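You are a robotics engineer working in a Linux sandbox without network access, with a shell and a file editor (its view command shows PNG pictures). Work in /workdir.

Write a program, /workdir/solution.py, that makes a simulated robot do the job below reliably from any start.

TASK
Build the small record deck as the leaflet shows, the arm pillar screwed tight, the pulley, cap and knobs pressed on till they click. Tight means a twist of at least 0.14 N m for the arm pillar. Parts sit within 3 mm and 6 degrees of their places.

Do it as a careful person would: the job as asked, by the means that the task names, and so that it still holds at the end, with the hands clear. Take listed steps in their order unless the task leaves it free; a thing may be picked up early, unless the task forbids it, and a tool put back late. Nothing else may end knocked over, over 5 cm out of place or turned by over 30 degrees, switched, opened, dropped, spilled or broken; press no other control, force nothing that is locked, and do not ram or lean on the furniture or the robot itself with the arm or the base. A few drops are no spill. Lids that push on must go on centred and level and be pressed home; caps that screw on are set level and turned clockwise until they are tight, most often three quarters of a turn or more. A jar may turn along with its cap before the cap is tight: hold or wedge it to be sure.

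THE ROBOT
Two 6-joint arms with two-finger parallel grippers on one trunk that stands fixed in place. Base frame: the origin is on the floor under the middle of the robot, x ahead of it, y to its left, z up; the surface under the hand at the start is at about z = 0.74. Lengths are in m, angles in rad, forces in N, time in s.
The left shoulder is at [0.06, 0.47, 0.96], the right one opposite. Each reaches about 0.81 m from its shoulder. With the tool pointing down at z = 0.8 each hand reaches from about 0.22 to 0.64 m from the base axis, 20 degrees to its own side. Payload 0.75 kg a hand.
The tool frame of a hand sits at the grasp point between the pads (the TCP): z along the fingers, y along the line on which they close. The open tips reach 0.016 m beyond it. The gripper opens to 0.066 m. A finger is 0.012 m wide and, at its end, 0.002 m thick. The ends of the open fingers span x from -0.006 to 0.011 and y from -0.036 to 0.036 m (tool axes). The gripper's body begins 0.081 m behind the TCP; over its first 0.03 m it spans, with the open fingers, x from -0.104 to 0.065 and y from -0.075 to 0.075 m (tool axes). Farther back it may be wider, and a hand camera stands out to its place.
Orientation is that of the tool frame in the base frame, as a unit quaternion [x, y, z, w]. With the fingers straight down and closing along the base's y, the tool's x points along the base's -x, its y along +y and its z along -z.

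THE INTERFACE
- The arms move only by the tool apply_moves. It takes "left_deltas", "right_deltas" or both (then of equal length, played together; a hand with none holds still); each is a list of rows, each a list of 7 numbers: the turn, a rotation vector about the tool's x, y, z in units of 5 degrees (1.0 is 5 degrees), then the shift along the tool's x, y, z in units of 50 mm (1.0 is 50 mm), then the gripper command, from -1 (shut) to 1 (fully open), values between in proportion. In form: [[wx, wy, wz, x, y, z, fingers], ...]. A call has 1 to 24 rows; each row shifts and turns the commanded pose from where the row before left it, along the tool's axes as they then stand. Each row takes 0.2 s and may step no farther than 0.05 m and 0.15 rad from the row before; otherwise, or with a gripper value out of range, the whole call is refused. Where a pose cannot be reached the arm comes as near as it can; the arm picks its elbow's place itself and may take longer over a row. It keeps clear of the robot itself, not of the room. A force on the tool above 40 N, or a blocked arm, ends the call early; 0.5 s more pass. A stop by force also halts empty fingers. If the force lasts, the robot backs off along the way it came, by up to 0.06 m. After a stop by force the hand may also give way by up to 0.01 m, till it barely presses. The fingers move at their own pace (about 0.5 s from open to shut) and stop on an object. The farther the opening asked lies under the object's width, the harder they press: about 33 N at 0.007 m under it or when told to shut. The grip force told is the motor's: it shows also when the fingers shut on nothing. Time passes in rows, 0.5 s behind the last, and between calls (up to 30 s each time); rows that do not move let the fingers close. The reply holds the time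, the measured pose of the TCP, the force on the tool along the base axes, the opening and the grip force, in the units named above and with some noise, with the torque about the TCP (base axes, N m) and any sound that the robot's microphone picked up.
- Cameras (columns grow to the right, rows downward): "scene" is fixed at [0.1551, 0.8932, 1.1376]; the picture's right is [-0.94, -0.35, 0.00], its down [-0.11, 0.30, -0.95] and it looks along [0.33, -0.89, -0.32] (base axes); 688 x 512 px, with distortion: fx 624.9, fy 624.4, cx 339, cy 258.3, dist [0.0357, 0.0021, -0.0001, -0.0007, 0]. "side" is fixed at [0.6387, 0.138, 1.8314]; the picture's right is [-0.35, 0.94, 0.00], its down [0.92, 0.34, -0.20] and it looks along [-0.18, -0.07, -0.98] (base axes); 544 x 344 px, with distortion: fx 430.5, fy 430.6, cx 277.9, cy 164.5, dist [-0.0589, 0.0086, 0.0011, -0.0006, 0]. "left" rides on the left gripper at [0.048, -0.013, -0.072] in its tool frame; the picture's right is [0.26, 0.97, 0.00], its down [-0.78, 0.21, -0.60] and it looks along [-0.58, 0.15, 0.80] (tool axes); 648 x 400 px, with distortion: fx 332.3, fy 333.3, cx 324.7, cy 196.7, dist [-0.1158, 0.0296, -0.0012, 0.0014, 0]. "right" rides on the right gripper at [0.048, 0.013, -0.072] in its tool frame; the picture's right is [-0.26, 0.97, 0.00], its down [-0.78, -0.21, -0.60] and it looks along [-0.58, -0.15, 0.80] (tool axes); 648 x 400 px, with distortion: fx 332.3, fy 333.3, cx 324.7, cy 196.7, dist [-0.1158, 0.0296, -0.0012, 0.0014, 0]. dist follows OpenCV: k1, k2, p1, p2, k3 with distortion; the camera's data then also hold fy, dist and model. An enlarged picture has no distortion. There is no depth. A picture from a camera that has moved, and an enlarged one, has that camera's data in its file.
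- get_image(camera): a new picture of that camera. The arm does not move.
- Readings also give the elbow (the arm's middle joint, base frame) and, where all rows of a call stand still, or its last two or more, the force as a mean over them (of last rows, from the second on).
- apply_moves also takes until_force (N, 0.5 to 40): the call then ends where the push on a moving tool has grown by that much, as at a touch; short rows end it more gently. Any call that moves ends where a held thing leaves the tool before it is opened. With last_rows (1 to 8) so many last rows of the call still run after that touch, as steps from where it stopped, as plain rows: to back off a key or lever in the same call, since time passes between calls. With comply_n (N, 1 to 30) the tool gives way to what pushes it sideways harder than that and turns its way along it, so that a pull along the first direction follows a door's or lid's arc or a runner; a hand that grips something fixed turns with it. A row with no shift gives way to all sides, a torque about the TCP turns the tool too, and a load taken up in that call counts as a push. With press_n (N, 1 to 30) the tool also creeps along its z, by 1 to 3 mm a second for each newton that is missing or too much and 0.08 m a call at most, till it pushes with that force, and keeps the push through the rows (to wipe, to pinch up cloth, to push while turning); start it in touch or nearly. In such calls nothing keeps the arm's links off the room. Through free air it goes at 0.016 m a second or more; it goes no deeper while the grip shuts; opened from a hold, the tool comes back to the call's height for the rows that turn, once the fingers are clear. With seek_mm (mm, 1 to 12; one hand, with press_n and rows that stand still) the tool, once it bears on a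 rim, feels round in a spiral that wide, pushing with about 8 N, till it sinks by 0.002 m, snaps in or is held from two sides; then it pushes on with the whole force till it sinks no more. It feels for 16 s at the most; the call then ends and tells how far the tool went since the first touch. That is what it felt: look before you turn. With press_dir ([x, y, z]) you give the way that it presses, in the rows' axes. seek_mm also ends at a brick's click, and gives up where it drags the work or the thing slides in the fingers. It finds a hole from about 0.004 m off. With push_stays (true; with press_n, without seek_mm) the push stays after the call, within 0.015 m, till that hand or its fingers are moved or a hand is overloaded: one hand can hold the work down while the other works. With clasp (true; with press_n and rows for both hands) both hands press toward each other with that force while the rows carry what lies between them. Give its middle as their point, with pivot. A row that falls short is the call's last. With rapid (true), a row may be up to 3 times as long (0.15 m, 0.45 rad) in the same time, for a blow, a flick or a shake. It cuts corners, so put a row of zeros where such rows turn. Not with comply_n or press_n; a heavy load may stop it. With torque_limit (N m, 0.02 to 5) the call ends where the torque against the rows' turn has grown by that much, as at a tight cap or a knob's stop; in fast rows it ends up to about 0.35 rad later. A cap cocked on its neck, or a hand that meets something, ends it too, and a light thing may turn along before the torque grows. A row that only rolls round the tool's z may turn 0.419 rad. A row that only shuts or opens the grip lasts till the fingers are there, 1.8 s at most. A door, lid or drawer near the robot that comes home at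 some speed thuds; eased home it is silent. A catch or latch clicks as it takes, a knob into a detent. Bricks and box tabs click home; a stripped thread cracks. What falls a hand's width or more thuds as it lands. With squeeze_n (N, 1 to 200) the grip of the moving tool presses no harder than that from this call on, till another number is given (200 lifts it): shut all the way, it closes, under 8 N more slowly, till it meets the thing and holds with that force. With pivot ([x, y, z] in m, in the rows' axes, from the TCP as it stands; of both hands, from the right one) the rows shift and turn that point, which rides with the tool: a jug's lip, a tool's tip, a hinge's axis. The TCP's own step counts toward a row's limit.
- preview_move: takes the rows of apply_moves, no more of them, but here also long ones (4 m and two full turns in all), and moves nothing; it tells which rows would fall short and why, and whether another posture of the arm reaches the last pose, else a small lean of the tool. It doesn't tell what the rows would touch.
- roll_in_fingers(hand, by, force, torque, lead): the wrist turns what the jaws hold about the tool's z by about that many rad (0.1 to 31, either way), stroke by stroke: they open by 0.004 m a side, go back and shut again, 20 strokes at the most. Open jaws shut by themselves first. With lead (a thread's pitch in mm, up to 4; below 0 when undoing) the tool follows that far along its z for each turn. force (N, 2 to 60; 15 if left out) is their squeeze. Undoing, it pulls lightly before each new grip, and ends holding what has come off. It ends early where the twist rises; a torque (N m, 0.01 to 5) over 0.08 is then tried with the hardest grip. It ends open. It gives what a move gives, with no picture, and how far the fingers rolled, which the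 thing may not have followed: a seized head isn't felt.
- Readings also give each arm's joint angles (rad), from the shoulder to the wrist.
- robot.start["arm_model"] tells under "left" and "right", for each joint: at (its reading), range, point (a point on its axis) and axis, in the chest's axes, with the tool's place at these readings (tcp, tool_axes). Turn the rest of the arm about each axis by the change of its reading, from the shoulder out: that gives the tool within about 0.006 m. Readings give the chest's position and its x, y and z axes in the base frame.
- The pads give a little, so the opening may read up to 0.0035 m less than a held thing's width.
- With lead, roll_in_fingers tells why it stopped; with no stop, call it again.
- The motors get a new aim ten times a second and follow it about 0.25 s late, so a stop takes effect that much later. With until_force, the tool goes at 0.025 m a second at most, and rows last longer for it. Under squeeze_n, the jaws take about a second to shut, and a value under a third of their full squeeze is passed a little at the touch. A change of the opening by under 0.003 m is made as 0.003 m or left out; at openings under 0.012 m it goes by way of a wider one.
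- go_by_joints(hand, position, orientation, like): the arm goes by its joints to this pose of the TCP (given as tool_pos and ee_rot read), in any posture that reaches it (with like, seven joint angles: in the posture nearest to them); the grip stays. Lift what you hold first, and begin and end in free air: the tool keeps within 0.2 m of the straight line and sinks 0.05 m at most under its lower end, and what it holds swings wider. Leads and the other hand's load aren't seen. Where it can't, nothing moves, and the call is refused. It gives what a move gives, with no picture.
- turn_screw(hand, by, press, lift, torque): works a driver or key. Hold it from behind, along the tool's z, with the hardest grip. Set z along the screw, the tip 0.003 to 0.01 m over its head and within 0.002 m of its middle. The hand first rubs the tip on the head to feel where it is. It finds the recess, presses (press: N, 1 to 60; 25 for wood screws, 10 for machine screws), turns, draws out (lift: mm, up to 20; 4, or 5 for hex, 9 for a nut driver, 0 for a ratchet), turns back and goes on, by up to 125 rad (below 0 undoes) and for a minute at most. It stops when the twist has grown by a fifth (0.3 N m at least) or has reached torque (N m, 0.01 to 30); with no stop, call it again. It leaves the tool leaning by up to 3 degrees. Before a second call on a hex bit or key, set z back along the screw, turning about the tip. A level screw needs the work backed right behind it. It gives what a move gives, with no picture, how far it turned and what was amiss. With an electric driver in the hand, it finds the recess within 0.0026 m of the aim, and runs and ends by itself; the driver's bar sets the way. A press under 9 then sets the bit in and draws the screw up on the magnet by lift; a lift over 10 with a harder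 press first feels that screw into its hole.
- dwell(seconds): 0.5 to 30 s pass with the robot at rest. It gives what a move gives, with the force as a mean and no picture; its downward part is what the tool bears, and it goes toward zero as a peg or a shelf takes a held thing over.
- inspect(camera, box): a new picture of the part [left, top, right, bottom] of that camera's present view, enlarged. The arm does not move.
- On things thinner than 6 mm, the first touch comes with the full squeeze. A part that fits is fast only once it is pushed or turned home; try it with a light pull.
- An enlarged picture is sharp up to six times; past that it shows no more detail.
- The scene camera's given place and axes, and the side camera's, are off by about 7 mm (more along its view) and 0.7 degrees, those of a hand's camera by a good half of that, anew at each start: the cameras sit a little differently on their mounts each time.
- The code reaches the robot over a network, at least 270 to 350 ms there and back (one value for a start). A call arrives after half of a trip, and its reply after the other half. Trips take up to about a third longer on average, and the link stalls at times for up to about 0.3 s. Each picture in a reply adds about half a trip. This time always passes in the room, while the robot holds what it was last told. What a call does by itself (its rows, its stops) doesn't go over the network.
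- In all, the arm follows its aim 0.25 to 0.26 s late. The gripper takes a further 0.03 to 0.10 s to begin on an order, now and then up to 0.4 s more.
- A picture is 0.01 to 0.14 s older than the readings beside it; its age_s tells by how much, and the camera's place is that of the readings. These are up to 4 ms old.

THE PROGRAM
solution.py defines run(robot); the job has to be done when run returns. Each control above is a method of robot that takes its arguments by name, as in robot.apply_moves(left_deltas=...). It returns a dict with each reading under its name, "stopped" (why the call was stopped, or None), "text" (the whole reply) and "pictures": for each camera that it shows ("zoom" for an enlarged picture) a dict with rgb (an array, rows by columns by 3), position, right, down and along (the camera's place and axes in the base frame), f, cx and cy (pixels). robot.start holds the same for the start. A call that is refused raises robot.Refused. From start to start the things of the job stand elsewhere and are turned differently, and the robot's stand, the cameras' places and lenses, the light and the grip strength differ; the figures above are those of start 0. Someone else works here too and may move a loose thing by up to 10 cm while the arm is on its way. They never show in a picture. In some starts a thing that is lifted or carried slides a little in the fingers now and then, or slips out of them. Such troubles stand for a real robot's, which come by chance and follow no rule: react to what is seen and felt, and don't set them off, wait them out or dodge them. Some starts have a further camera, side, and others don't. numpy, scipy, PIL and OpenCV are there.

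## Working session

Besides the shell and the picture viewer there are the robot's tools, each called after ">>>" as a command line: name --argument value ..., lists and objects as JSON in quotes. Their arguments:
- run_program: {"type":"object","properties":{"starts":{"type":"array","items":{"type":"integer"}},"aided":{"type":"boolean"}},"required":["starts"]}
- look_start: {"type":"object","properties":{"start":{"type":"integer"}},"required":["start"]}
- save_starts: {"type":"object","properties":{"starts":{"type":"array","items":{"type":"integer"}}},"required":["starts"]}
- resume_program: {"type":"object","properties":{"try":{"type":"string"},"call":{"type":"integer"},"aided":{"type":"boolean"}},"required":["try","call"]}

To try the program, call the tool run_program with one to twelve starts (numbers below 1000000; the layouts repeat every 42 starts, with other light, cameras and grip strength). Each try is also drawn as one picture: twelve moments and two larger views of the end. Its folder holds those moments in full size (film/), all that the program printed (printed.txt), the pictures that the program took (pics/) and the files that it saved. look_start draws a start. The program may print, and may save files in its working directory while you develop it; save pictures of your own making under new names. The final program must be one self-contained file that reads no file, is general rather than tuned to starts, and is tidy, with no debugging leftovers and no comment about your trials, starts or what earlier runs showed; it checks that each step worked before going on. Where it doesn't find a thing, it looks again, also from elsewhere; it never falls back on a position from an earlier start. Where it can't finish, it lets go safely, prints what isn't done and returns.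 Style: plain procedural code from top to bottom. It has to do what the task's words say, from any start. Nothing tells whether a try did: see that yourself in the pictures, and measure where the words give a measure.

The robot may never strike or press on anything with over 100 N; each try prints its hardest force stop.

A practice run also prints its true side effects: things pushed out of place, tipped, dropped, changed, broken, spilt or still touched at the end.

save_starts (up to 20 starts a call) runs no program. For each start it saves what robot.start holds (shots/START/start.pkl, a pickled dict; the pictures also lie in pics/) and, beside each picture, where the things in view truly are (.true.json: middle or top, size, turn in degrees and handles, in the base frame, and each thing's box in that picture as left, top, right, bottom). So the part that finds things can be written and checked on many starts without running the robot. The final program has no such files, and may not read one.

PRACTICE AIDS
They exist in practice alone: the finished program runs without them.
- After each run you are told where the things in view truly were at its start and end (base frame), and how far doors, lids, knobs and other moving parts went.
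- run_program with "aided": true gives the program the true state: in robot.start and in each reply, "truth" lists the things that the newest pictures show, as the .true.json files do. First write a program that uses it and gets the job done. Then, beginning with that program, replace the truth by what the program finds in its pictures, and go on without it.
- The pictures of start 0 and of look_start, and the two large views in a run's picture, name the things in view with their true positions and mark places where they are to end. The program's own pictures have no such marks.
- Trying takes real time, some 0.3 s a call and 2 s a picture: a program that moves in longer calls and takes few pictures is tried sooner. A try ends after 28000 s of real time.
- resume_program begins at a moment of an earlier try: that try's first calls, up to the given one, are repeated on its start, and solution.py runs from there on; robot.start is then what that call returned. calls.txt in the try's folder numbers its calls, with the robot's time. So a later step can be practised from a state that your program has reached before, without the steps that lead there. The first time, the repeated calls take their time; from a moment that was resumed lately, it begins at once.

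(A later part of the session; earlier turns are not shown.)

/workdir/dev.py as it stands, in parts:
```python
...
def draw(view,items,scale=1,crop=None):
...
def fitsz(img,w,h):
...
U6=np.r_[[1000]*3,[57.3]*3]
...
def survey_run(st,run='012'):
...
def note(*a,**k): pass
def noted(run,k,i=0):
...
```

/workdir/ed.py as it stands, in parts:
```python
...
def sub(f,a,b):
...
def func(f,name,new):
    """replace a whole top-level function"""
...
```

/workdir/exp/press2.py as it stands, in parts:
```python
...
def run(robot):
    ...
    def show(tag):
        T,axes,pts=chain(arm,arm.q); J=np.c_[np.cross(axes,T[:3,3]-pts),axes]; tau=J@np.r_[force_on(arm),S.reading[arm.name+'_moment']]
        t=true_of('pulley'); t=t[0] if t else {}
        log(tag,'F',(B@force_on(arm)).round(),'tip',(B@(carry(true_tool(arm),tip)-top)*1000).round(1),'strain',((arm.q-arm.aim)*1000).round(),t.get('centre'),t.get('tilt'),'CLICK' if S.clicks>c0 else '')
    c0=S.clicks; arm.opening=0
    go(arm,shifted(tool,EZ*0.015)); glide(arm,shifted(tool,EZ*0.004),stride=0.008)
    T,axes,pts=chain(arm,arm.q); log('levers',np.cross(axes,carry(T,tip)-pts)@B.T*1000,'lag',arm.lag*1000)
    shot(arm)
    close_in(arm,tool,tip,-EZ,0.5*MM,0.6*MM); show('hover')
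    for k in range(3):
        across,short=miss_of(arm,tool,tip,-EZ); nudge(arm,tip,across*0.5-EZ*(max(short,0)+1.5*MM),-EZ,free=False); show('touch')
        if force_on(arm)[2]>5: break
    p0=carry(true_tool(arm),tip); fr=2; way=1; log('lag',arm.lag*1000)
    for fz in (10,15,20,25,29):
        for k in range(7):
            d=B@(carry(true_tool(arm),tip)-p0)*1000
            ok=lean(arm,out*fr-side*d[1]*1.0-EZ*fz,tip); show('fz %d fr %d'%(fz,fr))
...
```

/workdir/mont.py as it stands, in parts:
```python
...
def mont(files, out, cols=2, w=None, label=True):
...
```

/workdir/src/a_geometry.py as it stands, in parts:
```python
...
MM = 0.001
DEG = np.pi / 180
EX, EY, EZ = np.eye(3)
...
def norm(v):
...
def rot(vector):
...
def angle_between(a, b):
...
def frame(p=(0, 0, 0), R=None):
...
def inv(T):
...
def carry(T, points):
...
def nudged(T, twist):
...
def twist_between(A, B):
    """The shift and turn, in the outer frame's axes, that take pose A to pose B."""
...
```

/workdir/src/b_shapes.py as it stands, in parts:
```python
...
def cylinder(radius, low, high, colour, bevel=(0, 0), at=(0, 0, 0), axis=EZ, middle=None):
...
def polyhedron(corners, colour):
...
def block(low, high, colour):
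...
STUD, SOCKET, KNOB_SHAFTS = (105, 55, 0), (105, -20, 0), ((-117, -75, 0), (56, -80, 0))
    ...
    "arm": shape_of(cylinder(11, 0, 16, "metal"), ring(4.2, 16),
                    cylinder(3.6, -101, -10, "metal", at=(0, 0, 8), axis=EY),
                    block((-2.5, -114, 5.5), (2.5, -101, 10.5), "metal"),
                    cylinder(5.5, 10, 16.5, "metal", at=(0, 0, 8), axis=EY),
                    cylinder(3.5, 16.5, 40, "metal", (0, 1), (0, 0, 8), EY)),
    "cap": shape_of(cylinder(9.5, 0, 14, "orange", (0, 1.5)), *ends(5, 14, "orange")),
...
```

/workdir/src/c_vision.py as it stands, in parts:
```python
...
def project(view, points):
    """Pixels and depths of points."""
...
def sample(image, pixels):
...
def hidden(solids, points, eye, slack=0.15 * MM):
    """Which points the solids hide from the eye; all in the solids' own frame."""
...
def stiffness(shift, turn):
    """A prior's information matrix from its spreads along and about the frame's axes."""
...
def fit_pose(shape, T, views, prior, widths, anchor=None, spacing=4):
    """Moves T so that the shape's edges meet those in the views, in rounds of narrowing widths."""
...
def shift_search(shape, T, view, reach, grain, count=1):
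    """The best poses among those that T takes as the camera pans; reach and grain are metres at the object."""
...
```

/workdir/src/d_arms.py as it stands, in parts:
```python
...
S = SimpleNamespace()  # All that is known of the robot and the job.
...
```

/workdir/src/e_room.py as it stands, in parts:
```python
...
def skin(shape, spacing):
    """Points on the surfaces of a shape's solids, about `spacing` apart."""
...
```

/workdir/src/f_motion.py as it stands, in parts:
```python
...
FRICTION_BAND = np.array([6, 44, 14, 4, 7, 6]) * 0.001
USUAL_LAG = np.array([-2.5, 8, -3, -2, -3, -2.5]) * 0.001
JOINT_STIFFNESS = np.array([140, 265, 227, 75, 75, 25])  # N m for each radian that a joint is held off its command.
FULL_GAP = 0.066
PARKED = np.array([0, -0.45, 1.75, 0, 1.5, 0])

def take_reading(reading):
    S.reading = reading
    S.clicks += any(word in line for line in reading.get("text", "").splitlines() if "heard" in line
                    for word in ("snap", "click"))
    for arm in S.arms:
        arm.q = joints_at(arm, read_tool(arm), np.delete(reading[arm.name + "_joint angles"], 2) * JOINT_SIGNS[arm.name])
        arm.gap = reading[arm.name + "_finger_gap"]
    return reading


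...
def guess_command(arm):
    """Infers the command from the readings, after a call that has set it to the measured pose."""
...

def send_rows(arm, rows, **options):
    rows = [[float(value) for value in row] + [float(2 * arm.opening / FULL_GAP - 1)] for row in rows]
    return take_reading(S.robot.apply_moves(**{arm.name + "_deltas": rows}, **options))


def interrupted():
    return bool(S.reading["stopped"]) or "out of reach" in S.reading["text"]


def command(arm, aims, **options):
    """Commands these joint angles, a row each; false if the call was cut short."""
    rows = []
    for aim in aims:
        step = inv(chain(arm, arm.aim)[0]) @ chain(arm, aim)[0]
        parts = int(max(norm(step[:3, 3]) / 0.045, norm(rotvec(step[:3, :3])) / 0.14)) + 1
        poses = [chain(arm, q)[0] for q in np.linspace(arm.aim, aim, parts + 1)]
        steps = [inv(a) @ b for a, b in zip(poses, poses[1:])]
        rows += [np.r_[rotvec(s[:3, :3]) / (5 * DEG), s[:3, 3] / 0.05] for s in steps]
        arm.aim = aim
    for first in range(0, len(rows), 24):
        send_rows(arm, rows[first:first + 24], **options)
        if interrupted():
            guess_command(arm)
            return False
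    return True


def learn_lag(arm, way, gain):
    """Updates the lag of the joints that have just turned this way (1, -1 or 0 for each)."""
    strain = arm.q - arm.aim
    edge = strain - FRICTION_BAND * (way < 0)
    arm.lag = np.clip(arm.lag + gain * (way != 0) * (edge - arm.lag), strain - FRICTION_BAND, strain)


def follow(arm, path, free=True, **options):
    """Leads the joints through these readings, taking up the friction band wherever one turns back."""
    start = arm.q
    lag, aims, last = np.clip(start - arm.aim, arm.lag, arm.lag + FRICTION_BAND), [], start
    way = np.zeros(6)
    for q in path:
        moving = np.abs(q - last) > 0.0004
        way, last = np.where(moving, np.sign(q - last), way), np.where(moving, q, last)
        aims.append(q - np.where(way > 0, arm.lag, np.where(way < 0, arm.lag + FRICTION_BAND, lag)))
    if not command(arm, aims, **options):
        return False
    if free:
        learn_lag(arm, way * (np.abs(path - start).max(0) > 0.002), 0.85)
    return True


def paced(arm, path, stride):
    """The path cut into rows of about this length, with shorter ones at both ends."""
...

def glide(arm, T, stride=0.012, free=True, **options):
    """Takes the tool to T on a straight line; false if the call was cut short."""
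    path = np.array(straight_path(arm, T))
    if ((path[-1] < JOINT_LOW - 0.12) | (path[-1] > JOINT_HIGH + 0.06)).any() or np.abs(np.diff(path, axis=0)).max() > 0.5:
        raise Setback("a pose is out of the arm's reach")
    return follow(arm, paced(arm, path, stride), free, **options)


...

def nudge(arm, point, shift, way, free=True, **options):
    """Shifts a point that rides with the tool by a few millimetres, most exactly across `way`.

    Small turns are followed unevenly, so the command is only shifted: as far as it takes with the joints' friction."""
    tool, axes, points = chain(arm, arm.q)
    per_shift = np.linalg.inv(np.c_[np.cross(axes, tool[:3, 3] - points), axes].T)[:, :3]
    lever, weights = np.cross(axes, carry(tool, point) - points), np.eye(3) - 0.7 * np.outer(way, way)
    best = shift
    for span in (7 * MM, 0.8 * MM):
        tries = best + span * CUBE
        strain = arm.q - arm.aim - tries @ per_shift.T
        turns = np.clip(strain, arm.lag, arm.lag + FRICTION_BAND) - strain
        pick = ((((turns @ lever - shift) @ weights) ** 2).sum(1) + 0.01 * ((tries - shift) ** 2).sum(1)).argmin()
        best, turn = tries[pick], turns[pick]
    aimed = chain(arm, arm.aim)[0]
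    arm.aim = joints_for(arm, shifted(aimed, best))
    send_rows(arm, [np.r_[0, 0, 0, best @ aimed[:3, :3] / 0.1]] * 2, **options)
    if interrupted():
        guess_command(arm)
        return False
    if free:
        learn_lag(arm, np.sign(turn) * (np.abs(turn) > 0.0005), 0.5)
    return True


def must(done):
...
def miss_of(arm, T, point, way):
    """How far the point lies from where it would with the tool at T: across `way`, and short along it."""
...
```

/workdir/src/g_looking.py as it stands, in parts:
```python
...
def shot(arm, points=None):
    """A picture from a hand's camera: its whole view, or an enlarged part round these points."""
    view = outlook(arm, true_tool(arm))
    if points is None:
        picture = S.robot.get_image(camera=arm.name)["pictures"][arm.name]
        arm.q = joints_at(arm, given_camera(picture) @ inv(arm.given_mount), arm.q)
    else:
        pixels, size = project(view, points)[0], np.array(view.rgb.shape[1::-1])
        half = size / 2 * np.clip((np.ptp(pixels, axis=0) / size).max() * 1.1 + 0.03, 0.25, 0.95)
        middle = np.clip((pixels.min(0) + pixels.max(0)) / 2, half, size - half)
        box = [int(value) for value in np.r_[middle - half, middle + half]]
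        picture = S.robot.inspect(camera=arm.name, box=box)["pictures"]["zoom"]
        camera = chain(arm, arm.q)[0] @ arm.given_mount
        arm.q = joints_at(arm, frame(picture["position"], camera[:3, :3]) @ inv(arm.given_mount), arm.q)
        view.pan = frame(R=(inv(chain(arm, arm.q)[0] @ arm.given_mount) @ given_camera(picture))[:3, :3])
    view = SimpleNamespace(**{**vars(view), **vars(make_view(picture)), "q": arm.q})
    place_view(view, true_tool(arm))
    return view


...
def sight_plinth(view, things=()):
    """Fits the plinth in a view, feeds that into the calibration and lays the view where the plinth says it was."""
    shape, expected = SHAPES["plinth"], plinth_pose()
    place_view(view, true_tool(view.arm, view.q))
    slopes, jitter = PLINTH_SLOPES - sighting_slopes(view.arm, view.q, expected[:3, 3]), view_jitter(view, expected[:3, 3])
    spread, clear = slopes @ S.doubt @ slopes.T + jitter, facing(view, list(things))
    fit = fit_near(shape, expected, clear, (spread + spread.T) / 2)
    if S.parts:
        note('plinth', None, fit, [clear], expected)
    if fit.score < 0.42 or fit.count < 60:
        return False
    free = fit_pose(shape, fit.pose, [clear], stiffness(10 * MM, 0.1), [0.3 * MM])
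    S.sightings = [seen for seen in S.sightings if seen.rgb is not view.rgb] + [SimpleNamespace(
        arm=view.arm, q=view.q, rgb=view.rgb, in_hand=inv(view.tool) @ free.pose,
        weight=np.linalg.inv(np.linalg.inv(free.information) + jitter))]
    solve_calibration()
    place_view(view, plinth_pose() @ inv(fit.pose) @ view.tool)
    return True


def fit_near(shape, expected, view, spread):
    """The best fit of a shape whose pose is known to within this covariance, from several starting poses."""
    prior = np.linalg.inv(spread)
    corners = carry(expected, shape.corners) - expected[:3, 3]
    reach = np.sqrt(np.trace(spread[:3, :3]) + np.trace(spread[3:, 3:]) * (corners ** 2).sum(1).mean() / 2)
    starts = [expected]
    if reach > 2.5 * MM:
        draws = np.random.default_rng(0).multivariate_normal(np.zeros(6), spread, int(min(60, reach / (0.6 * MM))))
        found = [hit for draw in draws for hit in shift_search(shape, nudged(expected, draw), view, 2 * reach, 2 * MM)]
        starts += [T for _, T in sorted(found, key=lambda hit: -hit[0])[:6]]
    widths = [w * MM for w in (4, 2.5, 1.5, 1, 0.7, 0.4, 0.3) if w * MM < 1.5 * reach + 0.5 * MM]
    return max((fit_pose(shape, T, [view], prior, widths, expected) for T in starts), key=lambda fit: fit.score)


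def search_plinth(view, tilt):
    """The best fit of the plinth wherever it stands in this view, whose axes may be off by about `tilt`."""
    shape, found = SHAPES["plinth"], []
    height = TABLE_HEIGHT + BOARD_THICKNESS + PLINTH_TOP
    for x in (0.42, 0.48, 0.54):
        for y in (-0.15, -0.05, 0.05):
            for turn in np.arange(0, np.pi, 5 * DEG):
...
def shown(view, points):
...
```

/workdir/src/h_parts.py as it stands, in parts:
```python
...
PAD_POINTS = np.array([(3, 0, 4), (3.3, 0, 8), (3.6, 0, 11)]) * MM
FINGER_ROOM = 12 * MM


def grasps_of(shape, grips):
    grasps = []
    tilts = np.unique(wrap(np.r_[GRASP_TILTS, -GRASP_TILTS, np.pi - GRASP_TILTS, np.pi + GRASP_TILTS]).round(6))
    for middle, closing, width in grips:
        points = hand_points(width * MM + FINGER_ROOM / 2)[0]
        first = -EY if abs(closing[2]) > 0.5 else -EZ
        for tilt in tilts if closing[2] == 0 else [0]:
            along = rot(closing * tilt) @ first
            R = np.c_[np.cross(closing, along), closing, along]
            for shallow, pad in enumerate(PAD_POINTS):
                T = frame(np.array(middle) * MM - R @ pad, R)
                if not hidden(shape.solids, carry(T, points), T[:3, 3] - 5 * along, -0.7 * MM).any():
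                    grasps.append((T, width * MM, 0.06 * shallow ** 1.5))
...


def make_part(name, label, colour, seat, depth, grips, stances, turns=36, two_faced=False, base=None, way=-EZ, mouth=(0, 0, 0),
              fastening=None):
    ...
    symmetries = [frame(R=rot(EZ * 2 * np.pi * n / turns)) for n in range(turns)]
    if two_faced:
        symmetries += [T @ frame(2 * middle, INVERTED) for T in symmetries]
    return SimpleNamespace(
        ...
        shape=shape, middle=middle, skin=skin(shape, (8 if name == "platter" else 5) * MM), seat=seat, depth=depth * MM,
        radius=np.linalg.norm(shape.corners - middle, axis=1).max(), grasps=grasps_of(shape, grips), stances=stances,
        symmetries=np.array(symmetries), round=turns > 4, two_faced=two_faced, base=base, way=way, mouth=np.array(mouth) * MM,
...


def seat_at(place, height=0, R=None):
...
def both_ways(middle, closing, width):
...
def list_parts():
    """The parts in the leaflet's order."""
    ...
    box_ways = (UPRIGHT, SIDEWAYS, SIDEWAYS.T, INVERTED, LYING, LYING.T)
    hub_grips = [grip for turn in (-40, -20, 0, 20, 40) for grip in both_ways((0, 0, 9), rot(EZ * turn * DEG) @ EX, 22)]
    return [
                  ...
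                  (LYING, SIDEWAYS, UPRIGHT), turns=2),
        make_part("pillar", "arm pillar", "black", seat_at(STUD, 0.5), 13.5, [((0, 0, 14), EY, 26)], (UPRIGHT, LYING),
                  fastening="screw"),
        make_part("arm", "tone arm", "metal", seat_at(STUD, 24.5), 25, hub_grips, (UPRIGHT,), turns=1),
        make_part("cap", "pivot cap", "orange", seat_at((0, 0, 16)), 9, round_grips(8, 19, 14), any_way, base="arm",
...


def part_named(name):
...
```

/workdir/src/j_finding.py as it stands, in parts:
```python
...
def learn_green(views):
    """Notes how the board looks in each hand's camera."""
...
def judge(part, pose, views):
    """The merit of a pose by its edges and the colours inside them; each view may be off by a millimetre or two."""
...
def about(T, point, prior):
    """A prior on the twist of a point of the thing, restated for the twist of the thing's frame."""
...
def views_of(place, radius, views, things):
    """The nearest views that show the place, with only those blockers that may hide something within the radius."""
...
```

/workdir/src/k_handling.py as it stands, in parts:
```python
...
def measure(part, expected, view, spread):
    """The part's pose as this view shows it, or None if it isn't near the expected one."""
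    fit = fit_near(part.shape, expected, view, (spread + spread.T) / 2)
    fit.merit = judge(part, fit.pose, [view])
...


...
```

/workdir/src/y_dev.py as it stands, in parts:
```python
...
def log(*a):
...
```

View /workdir/tmp/a.png

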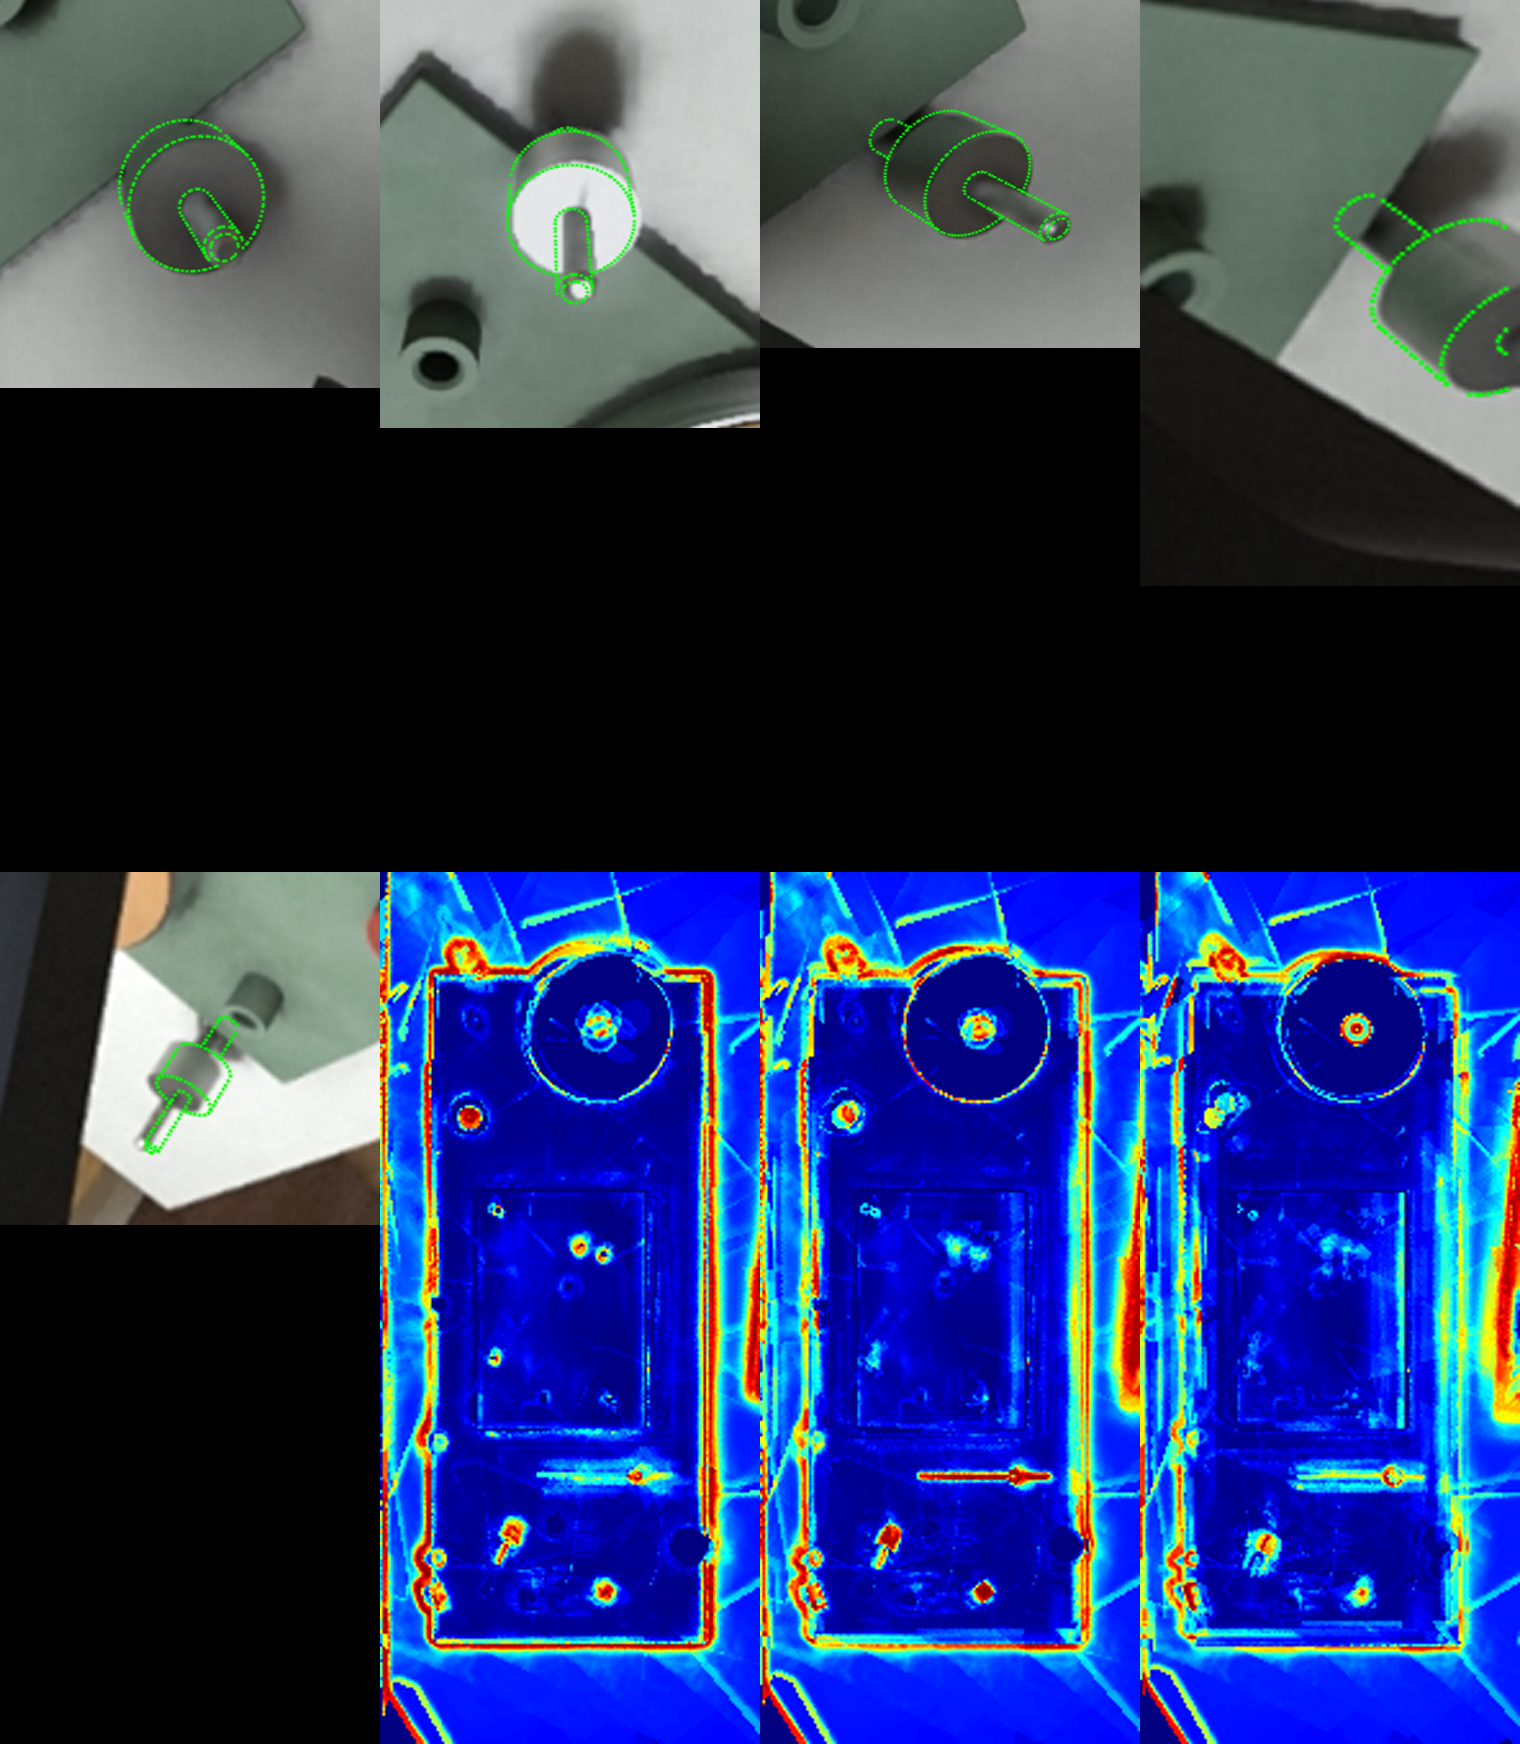

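```bash
cd /workdir; for s in 2 8; do echo start$s; ./lg 019_start$s 5pillar 6arm | egrep "stroke|turn |screwed|seated" | python3 -c "
import sys,re
o=[]
for l in sys.stdin:
    if ' turn ' in l:
        v=[float(x) for x in re.search(r'\[(.*)\]',l).group(1).split()]; o.append('%.2f/%.2f'%(v[4],-v[1]))
    elif 'screwed' in l: print(' '.join(o),l.split('pillar')[1].strip()); o=[]
    else: print(l.strip())
"; done; grep -h "grip_force" -r runs/019_start2/printed.txt | head -2; cat ed.py
```

```text
start2
312 #178 seated pillar [104.49 54.95 5.48]
312 #180 stroke pillar ('right', (180.0), 0.25394491649726186)
0.05/0.05 0.03/0.03 0.00/-0.00 [([0.45, -0.273, 0.815], 151.0)]
0.01/0.01 0.01/0.01 0.00/0.00 [([0.45, -0.273, 0.814], -27.0)]
0.05/0.05 -0.01/-0.01 0.00/-0.00 [([0.45, -0.273, 0.814], 155.0)]
0.04/0.04 0.03/0.03 0.01/0.01 [([0.449, -0.274, 0.813], -26.0)]
0.04/0.04 0.05/0.05 0.04/0.04 [([0.45, -0.274, 0.812], 154.0)]
0.04/0.04 0.03/0.03 0.00/-0.00 [([0.45, -0.274, 0.812], -26.0)]
0.02/0.02 0.01/0.01 -0.01/-0.01 [([0.45, -0.274, 0.811], 155.0)]
0.05/0.05 0.02/0.02 0.21/0.21 [([0.45, -0.274, 0.811], -24.0)]
390 #221 seated pillar [104.83 55.1 0.65]
start8
329 #188 seated pillar [104.24 55.53 5.23]
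329 #190 stroke pillar ('right', (180.0), 0.16495161079439238)
0.03/0.03 0.05/0.05 0.06/0.06 [([0.511, -0.19, 0.815], 71.0)]
0.00/-0.00 0.02/0.02 0.02/0.02 [([0.512, -0.19, 0.814], -110.0)]
0.04/0.04 0.02/0.02 0.05/0.05 [([0.512, -0.19, 0.814], 69.0)]
0.04/0.04 0.00/0.00 0.05/0.05 [([0.511, -0.19, 0.813], -112.0)]
0.05/0.05 0.00/-0.00 0.05/0.05 [([0.511, -0.19, 0.812], 67.0)]
0.01/0.01 0.05/0.05 0.06/0.06 [([0.511, -0.19, 0.812], -114.0)]
0.03/0.03 0.05/0.05 0.07/0.07 [([0.511, -0.19, 0.811], 65.0)]
0.01/0.01 0.06/0.06 0.32/0.32 [([0.511, -0.19, 0.811], -109.0)]
405 #231 seated pillar [104.22 55.47 0.06]
import re
def sub(f,a,b):
    f='/workdir/src/'+[x for x in __import__('os').listdir('/workdir/src') if x.startswith(f+'_')][0]
    s=open(f).read(); assert s.count(a)==1,(f,s.count(a),a); open(f,'w').write(s.replace(a,b))
def func(f,name,new):
    """replace a whole top-level function"""
    f='/workdir/src/'+[x for x in __import__('os').listdir('/workdir/src') if x.startswith(f+'_')][0]
    s=open(f).read(); m=re.search(r'^def %s\(.*?(?=\n\n\n|\Z)'%name,s,re.S|re.M); assert m,name
    end=m.end()
    if not new: end=min(len(s),end+3)
    out=s[:m.start()]+new.strip('\n')+s[end:]
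    open(f,'w').write(out.rstrip('\n')+'\n')
```

```bash
cd /workdir; cp -r src src_019; cat > /tmp/e1.py <<'E'
from ed import *
sub('b','''                    cylinder(3.6, -101, -10, "metal", at=(0, 0, 8), axis=EY),
                    block((-2.5, -114, 5.5), (2.5, -101, 10.5), "metal"),
''','''                    cylinder(4, -100, -10, "metal", at=(0, 0, 8), axis=EY),
                    polyhedron([(x * half, y, 8 + z * half) for y, half in ((-100, 2.5), (-112.8, 2.5), (-114, 1.3))
                                for x in (-1, 1) for z in (-1, 1)], "metal"),
''')
sub('b','cylinder(3.5, 16.5, 40, "metal", (0, 1), (0, 0, 8), EY)','cylinder(4, 16.5, 40, "metal", (0, 1), (0, 0, 8), EY)')
sub('h','seat_at(STUD, 0.5), 13.5','seat_at(STUD, 0.2), 13.8')
sub('h','seat_at(STUD, 24.5), 25','seat_at(STUD, 24.2), 25')
sub('h','both_ways((0, 0, 9), rot(EZ * turn * DEG) @ EX, 22)','both_ways((0, 0, 11), rot(EZ * turn * DEG) @ EX, 22)')
sub('h','def grasps_of(shape, grips):\n    grasps = []\n','def grasps_of(solids, grips):\n    grasps = []\n')
sub('h','if not hidden(shape.solids, carry(T, points)','if not hidden(solids, carry(T, points)')
sub('h','''    if two_faced:
        symmetries +=''','''    shunned = PEDESTAL.solids if name == "arm" else []
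    if two_faced:
        symmetries +=''')
sub('h','grasps=grasps_of(shape, grips)','grasps=grasps_of(shape.solids + shunned, grips)')
sub('h','''FINGER_ROOM = 12 * MM
''','''FINGER_ROOM = 12 * MM
PEDESTAL = cylinder(20, -12, 0, "green")  # The tone arm waits on a stand as wide as its hub; the fingers must stay above it.
''')
# motion
sub('f','JOINT_STIFFNESS = np.array([140, 265, 227, 75, 75, 25])','JOINT_STIFFNESS = np.array([140, 265, 227, 75, 140, 25])')
sub('f','''def take_reading(reading):
    S.reading = reading
    S.clicks += any(word in line for line in reading.get("text", "").splitlines() if "heard" in line
                    for word in ("snap", "click"))
''','''def listen(reply):
    S.clicks += any(word in line for line in reply.get("text", "").splitlines() if "heard" in line for word in ("snap", "click"))
    return reply


def take_reading(reading):
    S.reading = listen(reading)
''')
sub('f','''        arm.gap = reading[arm.name + "_finger_gap"]
    return reading
''','''        arm.gap = reading[arm.name + "_finger_gap"]
''')
func('f','send_rows','''
def send_rows(arm, rows, **options):
    """Plays these rows; false if the call was cut short."""
    rows = [[float(value) for value in row] + [float(2 * arm.opening / FULL_GAP - 1)] for row in rows]
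    take_reading(S.robot.apply_moves(**{arm.name + "_deltas": rows}, **options))
    if S.reading["stopped"] or "out of reach" in S.reading["text"]:
        guess_command(arm)
        return False
    return True
''')
func('f','interrupted','')
sub('f','''    for first in range(0, len(rows), 24):
        send_rows(arm, rows[first:first + 24], **options)
        if interrupted():
            guess_command(arm)
            return False
    return True
''','''    return all(send_rows(arm, rows[first:first + 24]) for first in range(0, len(rows), 24))
''')
sub('f','def command(arm, aims, **options):','def command(arm, aims):')
sub('f','def follow(arm, path, free=True, **options):','def follow(arm, path, free=True):')
sub('f','if not command(arm, aims, **options):','if not command(arm, aims):')
sub('f','def glide(arm, T, stride=0.012, free=True, **options):','def glide(arm, T, stride=0.012, free=True):')
sub('f','paced(arm, path, stride), free, **options)','paced(arm, path, stride), free)')
sub('f','def nudge(arm, point, shift, way, free=True, **options):','def nudge(arm, point, shift, way, free=True):')
sub('f','''    send_rows(arm, [np.r_[0, 0, 0, best @ aimed[:3, :3] / 0.1]] * 2, **options)
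    if interrupted():
        guess_command(arm)
        return False
''','''    if not send_rows(arm, [np.r_[0, 0, 0, best @ aimed[:3, :3] / 0.1]] * 2):
        return False
''')
func('f','learn_lag','''
def learn_lag(arm, way, gain):
    """Updates the lag of the joints that have just turned this way (1, -1 or 0 for each)."""
    strain = arm.q - arm.aim
    edge = strain - FRICTION_BAND * (way < 0)
    lag = np.clip(arm.lag + gain * (way != 0) * (edge - arm.lag), strain - FRICTION_BAND, strain)
    arm.lag = np.clip(lag, USUAL_LAG - LAG_RANGE, USUAL_LAG + LAG_RANGE)
    arm.aim = arm.aim + lag - arm.lag  # Any more than that means that the command is not where it was thought to be.
''')
sub('f','''USUAL_LAG = np.array([-2.5, 8, -3, -2, -3, -2.5]) * 0.001
''','''USUAL_LAG = np.array([-2.5, 8, -3, -2, -3, -2.5]) * 0.001
LAG_RANGE = np.array([5, 18, 10, 8, 8, 6]) * 0.001
''')
func('f','close_in','''
def close_in(arm, T, point, way, gap, tolerance, slack=3.5 * MM):
    """Creeps along `way` toward the tool pose T till the point is in line with its place, and short of it by the gap
    or up to `slack` more."""
    for _ in range(8):
        across, short = miss_of(arm, T, point, way)
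        spare = short - gap
        note('close', None, None, [], np.r_[across, spare] * 1000)
        if norm(across) < tolerance and -1 * MM < spare < slack:
            return
        step = spare - 0.3 * slack
        must(nudge(arm, point, 0.85 * across + way * np.minimum(step, max(2 * MM, step - 2 * MM)), way))
''')
sub('g','picture = S.robot.get_image(camera=arm.name)["pictures"][arm.name]','picture = listen(S.robot.get_image(camera=arm.name))["pictures"][arm.name]')
sub('g','picture = S.robot.inspect(camera=arm.name, box=box)["pictures"]["zoom"]','picture = listen(S.robot.inspect(camera=arm.name, box=box))["pictures"]["zoom"]')
func('g','fit_near','''
def fit_near(shape, expected, view, spread):
    """The best fit of a shape whose pose is known to within this covariance, from several starting poses."""
    spread = (spread + spread.T) / 2
    prior, starts = np.linalg.inv(spread), [expected]
    levers = (shape.corners ** 2).sum(1)
    reach, farthest = np.sqrt(np.trace(spread[:3, :3]) + np.trace(spread[3:, 3:]) * np.array([levers.mean(), levers.max()]) / 2)
    if farthest > 2.5 * MM:
        count = int(min(60, farthest / (0.5 * MM)))
        variances, axes = np.linalg.eigh(spread[3:, 3:])
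        loosest = spread[:, 3:] @ axes[:, 2] / np.sqrt(variances[2])
        draws = np.random.default_rng(0).multivariate_normal(np.zeros(6), spread, count) * 0.7
        draws += np.outer(np.linspace(-2.5, 2.5, count) - draws[:, 3:] @ axes[:, 2] / np.sqrt(variances[2]), loosest)
        found = [hit for draw in draws for hit in shift_search(shape, nudged(expected, draw), view, 2 * reach, min(2 * MM, reach / 4))]
        starts += [T for _, T in sorted(found, key=lambda hit: -hit[0])[:6]]
    widths = np.array([w * MM for w in (4, 2.5, 1.5, 1, 0.7, 0.4, 0.3) if w * MM < 1.5 * reach + 0.5 * MM])
    fits = [fit_pose(shape, T, [view], prior, widths if T is expected else widths[widths < max(1.6 * MM, reach / 4)], expected)
            for T in starts]
    return max(fits, key=lambda fit: fit.score)
''')
sub('g','fit = fit_near(shape, expected, clear, (spread + spread.T) / 2)','fit = fit_near(shape, expected, clear, spread)')
sub('k','fit = fit_near(part.shape, expected, view, (spread + spread.T) / 2)','fit = fit_near(part.shape, expected, view, spread)')
E
python3 /tmp/e1.py; ./mk; cat > exp/t1.py <<'E'
from dev import *
S.parts=list_parts(); p=part_named('arm')
print(len(p.grasps.poses), sorted({(round(angle_between(T[:3,2],-EZ)/DEG),c.round(2)) for T,c in zip(p.grasps.poses,p.grasps.costs)}))
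ims=[]
for run,k in (('019_start8',240),('019_start8',241),('019_start8',242),('019_start4',268),('019_start4',271),('019_start4',272)):
    v,pose=noted(run,k); axes=v.tool[:3,:3]; turned=np.kron(np.eye(2),axes); best=[]
    for loose in (1,3):
        spread = turned @ np.diag(np.r_[np.array([2, 0.4, 2]) * MM, np.array([1.2, 5, 1.2]) * DEG] ** 2) @ turned.T
        spread[3:, 3:] += np.outer(pose[:3, 2], pose[:3, 2]) * (7 * DEG) ** 2
        spread = np.linalg.inv(about(pose, EZ*0.01, np.linalg.inv(spread * loose ** 2)))
        t0=time.time(); fit=fit_near(p.shape,pose,v,spread); print(k,loose,'%.2f %.2f'%(fit.score,judge(p,fit.pose,[v])),twist_between(pose,fit.pose)*U6,'%.1fs'%(time.time()-t0)); best.append(fit)
    ims.append(draw(v,[(p.shape,best[0].pose),(p.shape,best[1].pose)]))
mont(ims,'tmp/a.png',3,520)
E
./py exp/t1.py
```

```text
2012 solution.py
352 [(0, np.float64(0.06)), (0, np.float64(0.17)), (10, np.float64(0.06)), (10, np.float64(0.17)), (18, np.float64(0.06)), (18, np.float64(0.17)), (25, np.float64(0.06)), (25, np.float64(0.17)), (32, np.float64(0.06)), (32, np.float64(0.17)), (38, np.float64(0.06)), (38, np.float64(0.17)), (42, np.float64(0.06)), (42, np.float64(0.17)), (45, np.float64(0.06)), (45, np.float64(0.17)), (48, np.float64(0.06)), (48, np.float64(0.17)), (54, np.float64(0.06)), (54, np.float64(0.17)), (65, np.float64(0.0)), (65, np.float64(0.06)), (65, np.float64(0.17)), (78, np.float64(0.0)), (78, np.float64(0.06)), (78, np.float64(0.17)), (90, np.float64(0.06)), (90, np.float64(0.17))]
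240 1 0.74 0.63 [-0.03  -0.046  0.073 -0.252  0.01   8.23 ] 0.3s
240 3 0.74 0.63 [-0.031 -0.045  0.071 -0.261  0.02   8.235] 0.6s
241 1 0.80 0.69 [-0.276 -0.108  0.197 -0.201  0.578  6.038] 0.3s
241 3 0.81 0.69 [-0.282 -0.113  0.209 -0.199  0.576  6.033] 0.6s
242 1 0.79 0.68 [-0.099 -0.042  0.072  0.097  0.285  6.107] 0.3s
242 3 0.79 0.68 [-0.106 -0.037  0.074  0.128  0.303  6.113] 0.7s
268 1 0.75 0.63 [-0.107 -0.034  0.012 -0.033  0.349  0.783] 0.3s
268 3 0.75 0.63 [-0.108 -0.032  0.013 -0.02   0.35   0.785] 0.6s
271 1 0.78 0.67 [ 0.289  0.306 -5.084  1.699 -8.032 -0.462] 0.3s
271 3 0.79 0.67 [ 0.4    0.275 -5.18   1.445 -8.194 -0.487] 0.6s
272 1 0.77 0.65 [ 0.345  0.219 -5.482  0.971 -7.552 -0.396] 0.2s
272 3 0.77 0.66 [ 0.455  0.163 -5.566  0.665 -7.72  -0.442] 0.7s
```

View /workdir/tmp/a.png

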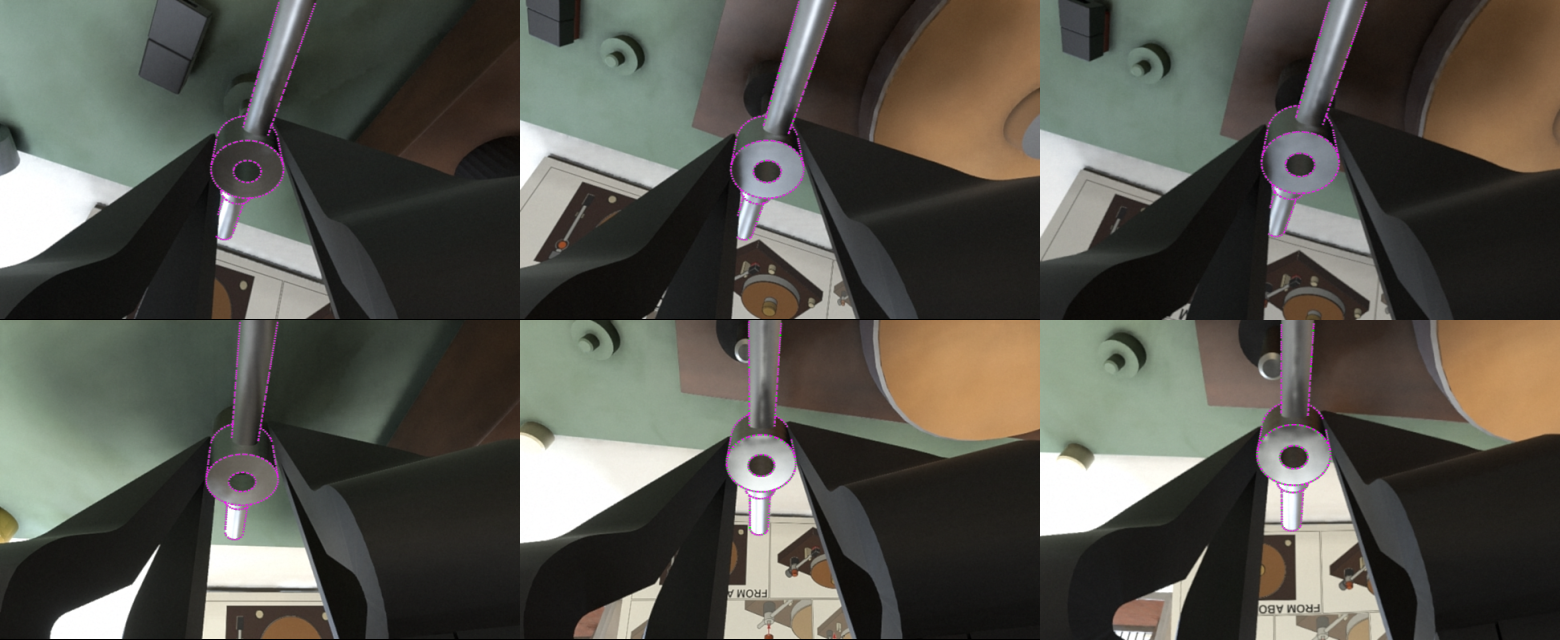

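```bash
cd /workdir; grep -h "headshell merit" runs/019_start2/log.txt | ./sq | head -8; cat > exp/t2.py <<'E'
from dev import *
FLIP=frame(R=rot(EZ*np.pi))
def red_share(view,pts):
    px=sample(view.levels[0],project(view,pts)[0]); t=np.log((px+6)/(view.arm.green+6)); return t[:,0]-t[:,1]
def evidence(part,pose,view):
    out=[]
    for T in (pose,pose@FLIP):
        eye=carry(inv(T),view.pose[:3,3]); pts=CART[~hidden(part.shape.solids,CART,eye)]; pts=pts[shown(view,carry(T,pts))]
        only=~hidden(part.shape.solids[1:],carry(FLIP,pts+0.5*(pts-eye)),carry(FLIP,eye),-0.4*MM)
        r=red_share(view,carry(T,pts[only])) if only.any() else np.zeros(0); c=red_share(view,carry(T,pts[~only])) if (~only).any() else np.zeros(0)
        out.append('%3d %s (both %3d %.2f)'%(only.sum(),np.percentile(r,[20,50,80]).round(2) if len(r) else '-',len(c),np.median(c) if len(c) else 0))
    return out
S.parts=list_parts(); p=part_named('headshell'); CART=skin(SimpleNamespace(solids=p.shape.solids[1:]),0.7*MM)
ims=[]
import re
for run in ('019_start2','019_start8'):
    for l in open(f'runs/{run}/log.txt'):
        m=re.search(r'#(\d+) (examine|measure) headshell merit (0.[4-9])',l)
        if m:
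            for i in range(2 if m[2]=='examine' else 1):
                v,pose=noted(run,int(m[1]),i); print(run,m[1],i,*evidence(p,pose,v),sep=' | '); ims.append(fitsz(draw(v,[(p.shape,pose)],crop=30),250,250))
for st in (2,3,5,6,7,9,10,11,13,14,15,16):
    views,truth,e,off=survey_run(st); learn_green(views); S.parts=list_parts(); t=[t for t in truth if t['name']=='headshell'][0]
    if t['tilt']>5: continue
    for v in views_of(t['centre'],0.03,views,[])[:2]:
        fit=fit_pose(p.shape,t['T'],[v],stiffness(2*MM,0.02),np.array([2,1.3,0.8,0.5])*MM)
        print(st,'%.2f'%fit.score,*evidence(p,fit.pose,v),sep=' | ')
mont(ims,'tmp/a.png',7,220)
E
./py exp/t2.py
```

```text
466 #281 examine headshell merit 0.50 edge 0.70 n 509 at [449.66 -368.31 763.37] axis [0.03 -0. 1.] 
469 #283 measure headshell merit 0.69 edge 0.75 n 270 moved [0.23 -0.87 -1.89 0.04 -1.73 -0.01] 
477 #290 measure headshell merit 0.55 edge 0.76 n 319 moved [0.17 0.03 0.8 1.23 -0.73 0.12] 
480 #291 measure headshell merit 0.55 edge 0.74 n 317 moved [0.33 -0.15 -0.28 0.61 -0.27 0.02] 
483 #296 measure headshell merit 0.53 edge 0.69 n 147 moved [-0.1 -0.02 -0.34 0.11 -0.05 -0.08] 
019_start2 | 281 | 0 |  49 [0.04 0.06 0.09] (both 218 1.00) |  51 [0.3  0.89 1.03] (both 212 1.00)
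019_start2 | 281 | 1 |   0 - (both   0 0.00) | 176 [0.5  0.83 0.99] (both   0 0.00)
019_start2 | 283 | 0 | 120 [0.03 0.04 0.06] (both   0 0.00) |   0 - (both   0 0.00)
019_start2 | 290 | 0 | 166 [0.02 0.03 0.05] (both   0 0.00) |   0 - (both   0 0.00)
019_start2 | 291 | 0 | 165 [0.23 0.25 0.31] (both   0 0.00) |   0 - (both   0 0.00)
019_start2 | 296 | 0 | 164 [0.24 0.28 0.33] (both   0 0.00) |   0 - (both   0 0.00)
019_start8 | 302 | 0 |   0 - (both   0 0.00) | 140 [0.07 0.1  0.13] (both   0 0.00)
019_start8 | 302 | 1 |  37 [0.3  0.98 1.02] (both 187 1.05) |  44 [0.06 0.08 0.11] (both 180 1.05)
019_start8 | 304 | 0 |  38 [0.02 0.03 0.04] (both   0 0.00) |   0 - (both   0 0.00)
019_start8 | 311 | 0 |  98 [0.65 0.76 0.83] (both   0 0.00) |   0 - (both   0 0.00)
019_start8 | 312 | 0 |  97 [0.41 0.59 0.67] (both   0 0.00) |   0 - (both   0 0.00)
019_start8 | 317 | 0 |  97 [0.58 0.66 0.72] (both   0 0.00) |   0 - (both   0 0.00)
2 | 0.67 | 173 [0.29 0.57 0.7 ] (both   0 0.00) |   0 - (both   0 0.00)
2 | 0.76 |  95 [0.19 0.23 0.84] (both 278 0.88) |  68 [0.03 0.04 0.09] (both 305 0.92)
3 | 0.66 |  30 [0.33 0.43 0.46] (both 186 0.53) | 159 [0.01 0.02 0.03] (both 179 0.53)
3 | 0.76 |  52 [0.2  0.41 0.71] (both 210 0.72) |  44 [0.01 0.02 0.05] (both 218 0.73)
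5 | 0.37 |  44 [0.03 0.06 0.09] (both 218 0.08) |  52 [-0.02 -0.01 -0.  ] (both 210 0.08)
5 | 0.24 | 141 [-0.01 -0.    0.01] (both 337 0.73) |  45 [0.64 0.86 0.9 ] (both 365 0.72)
6 | 0.70 |  22 [0.3  0.42 0.51] (both 121 0.41) |  25 [-0.    0.03  0.07] (both 119 0.42)
6 | 0.70 |  25 [0.7  0.78 0.86] (both 216 0.78) |  94 [0.01 0.02 0.04] (both 211 0.79)
7 | 0.80 |  90 [0.14 0.14 0.16] (both   0 0.00) |   0 - (both   0 0.00)
7 | 0.70 | 122 [0.11 0.14 0.22] (both 177 0.47) |  30 [0.03 0.05 0.08] (both 185 0.47)
9 | 0.72 |  16 [0.35 0.45 0.49] (both  92 0.47) |  91 [0.03 0.04 0.06] (both  88 0.47)
9 | 0.75 | 163 [0.32 0.61 0.75] (both  38 0.56) |   0 - (both   0 0.00)
10 | 0.31 |   0 - (both   0 0.00) |   0 - (both   0 0.00)
10 | 0.33 |  21 [0.09 0.12 0.13] (both 122 0.14) | 113 [0.   0.02 0.05] (both 119 0.14)
11 | 0.45 | 119 [0.   0.02 0.03] (both   0 0.00) |   0 - (both   0 0.00)
11 | 0.36 | 129 [0.01 0.02 0.06] (both 169 0.17) |  12 [0.07 0.1  0.13] (both 166 0.17)
13 | 0.71 |  24 [0.15 0.29 0.34] (both 120 0.35) |  25 [-0.02 -0.01  0.  ] (both 119 0.36)
13 | 0.62 |  87 [0.08 0.12 0.29] (both 180 0.41) |  35 [-0.01 -0.    0.06] (both 184 0.41)
14 | 0.67 | 133 [0.39 0.46 0.5 ] (both 119 0.47) |  21 [-0.02  0.01  0.03] (both 123 0.46)
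14 | 0.66 |  51 [0.59 0.65 0.68] (both 211 0.57) |  21 [0.01 0.03 0.06] (both 218 0.58)
15 | 0.67 |  27 [0.22 0.42 0.49] (both 120 0.48) |  28 [0.02 0.03 0.06] (both 119 0.48)
15 | 0.76 |   0 - (both  89 0.34) | 121 [0.04 0.06 0.08] (both 106 0.33)
16 | 0.72 |  98 [0.17 0.21 0.24] (both   0 0.00) |   0 - (both   0 0.00)
16 | 0.71 |  51 [0.2  0.44 0.68] (both 193 0.75) |   0 - (both 202 0.75)
```

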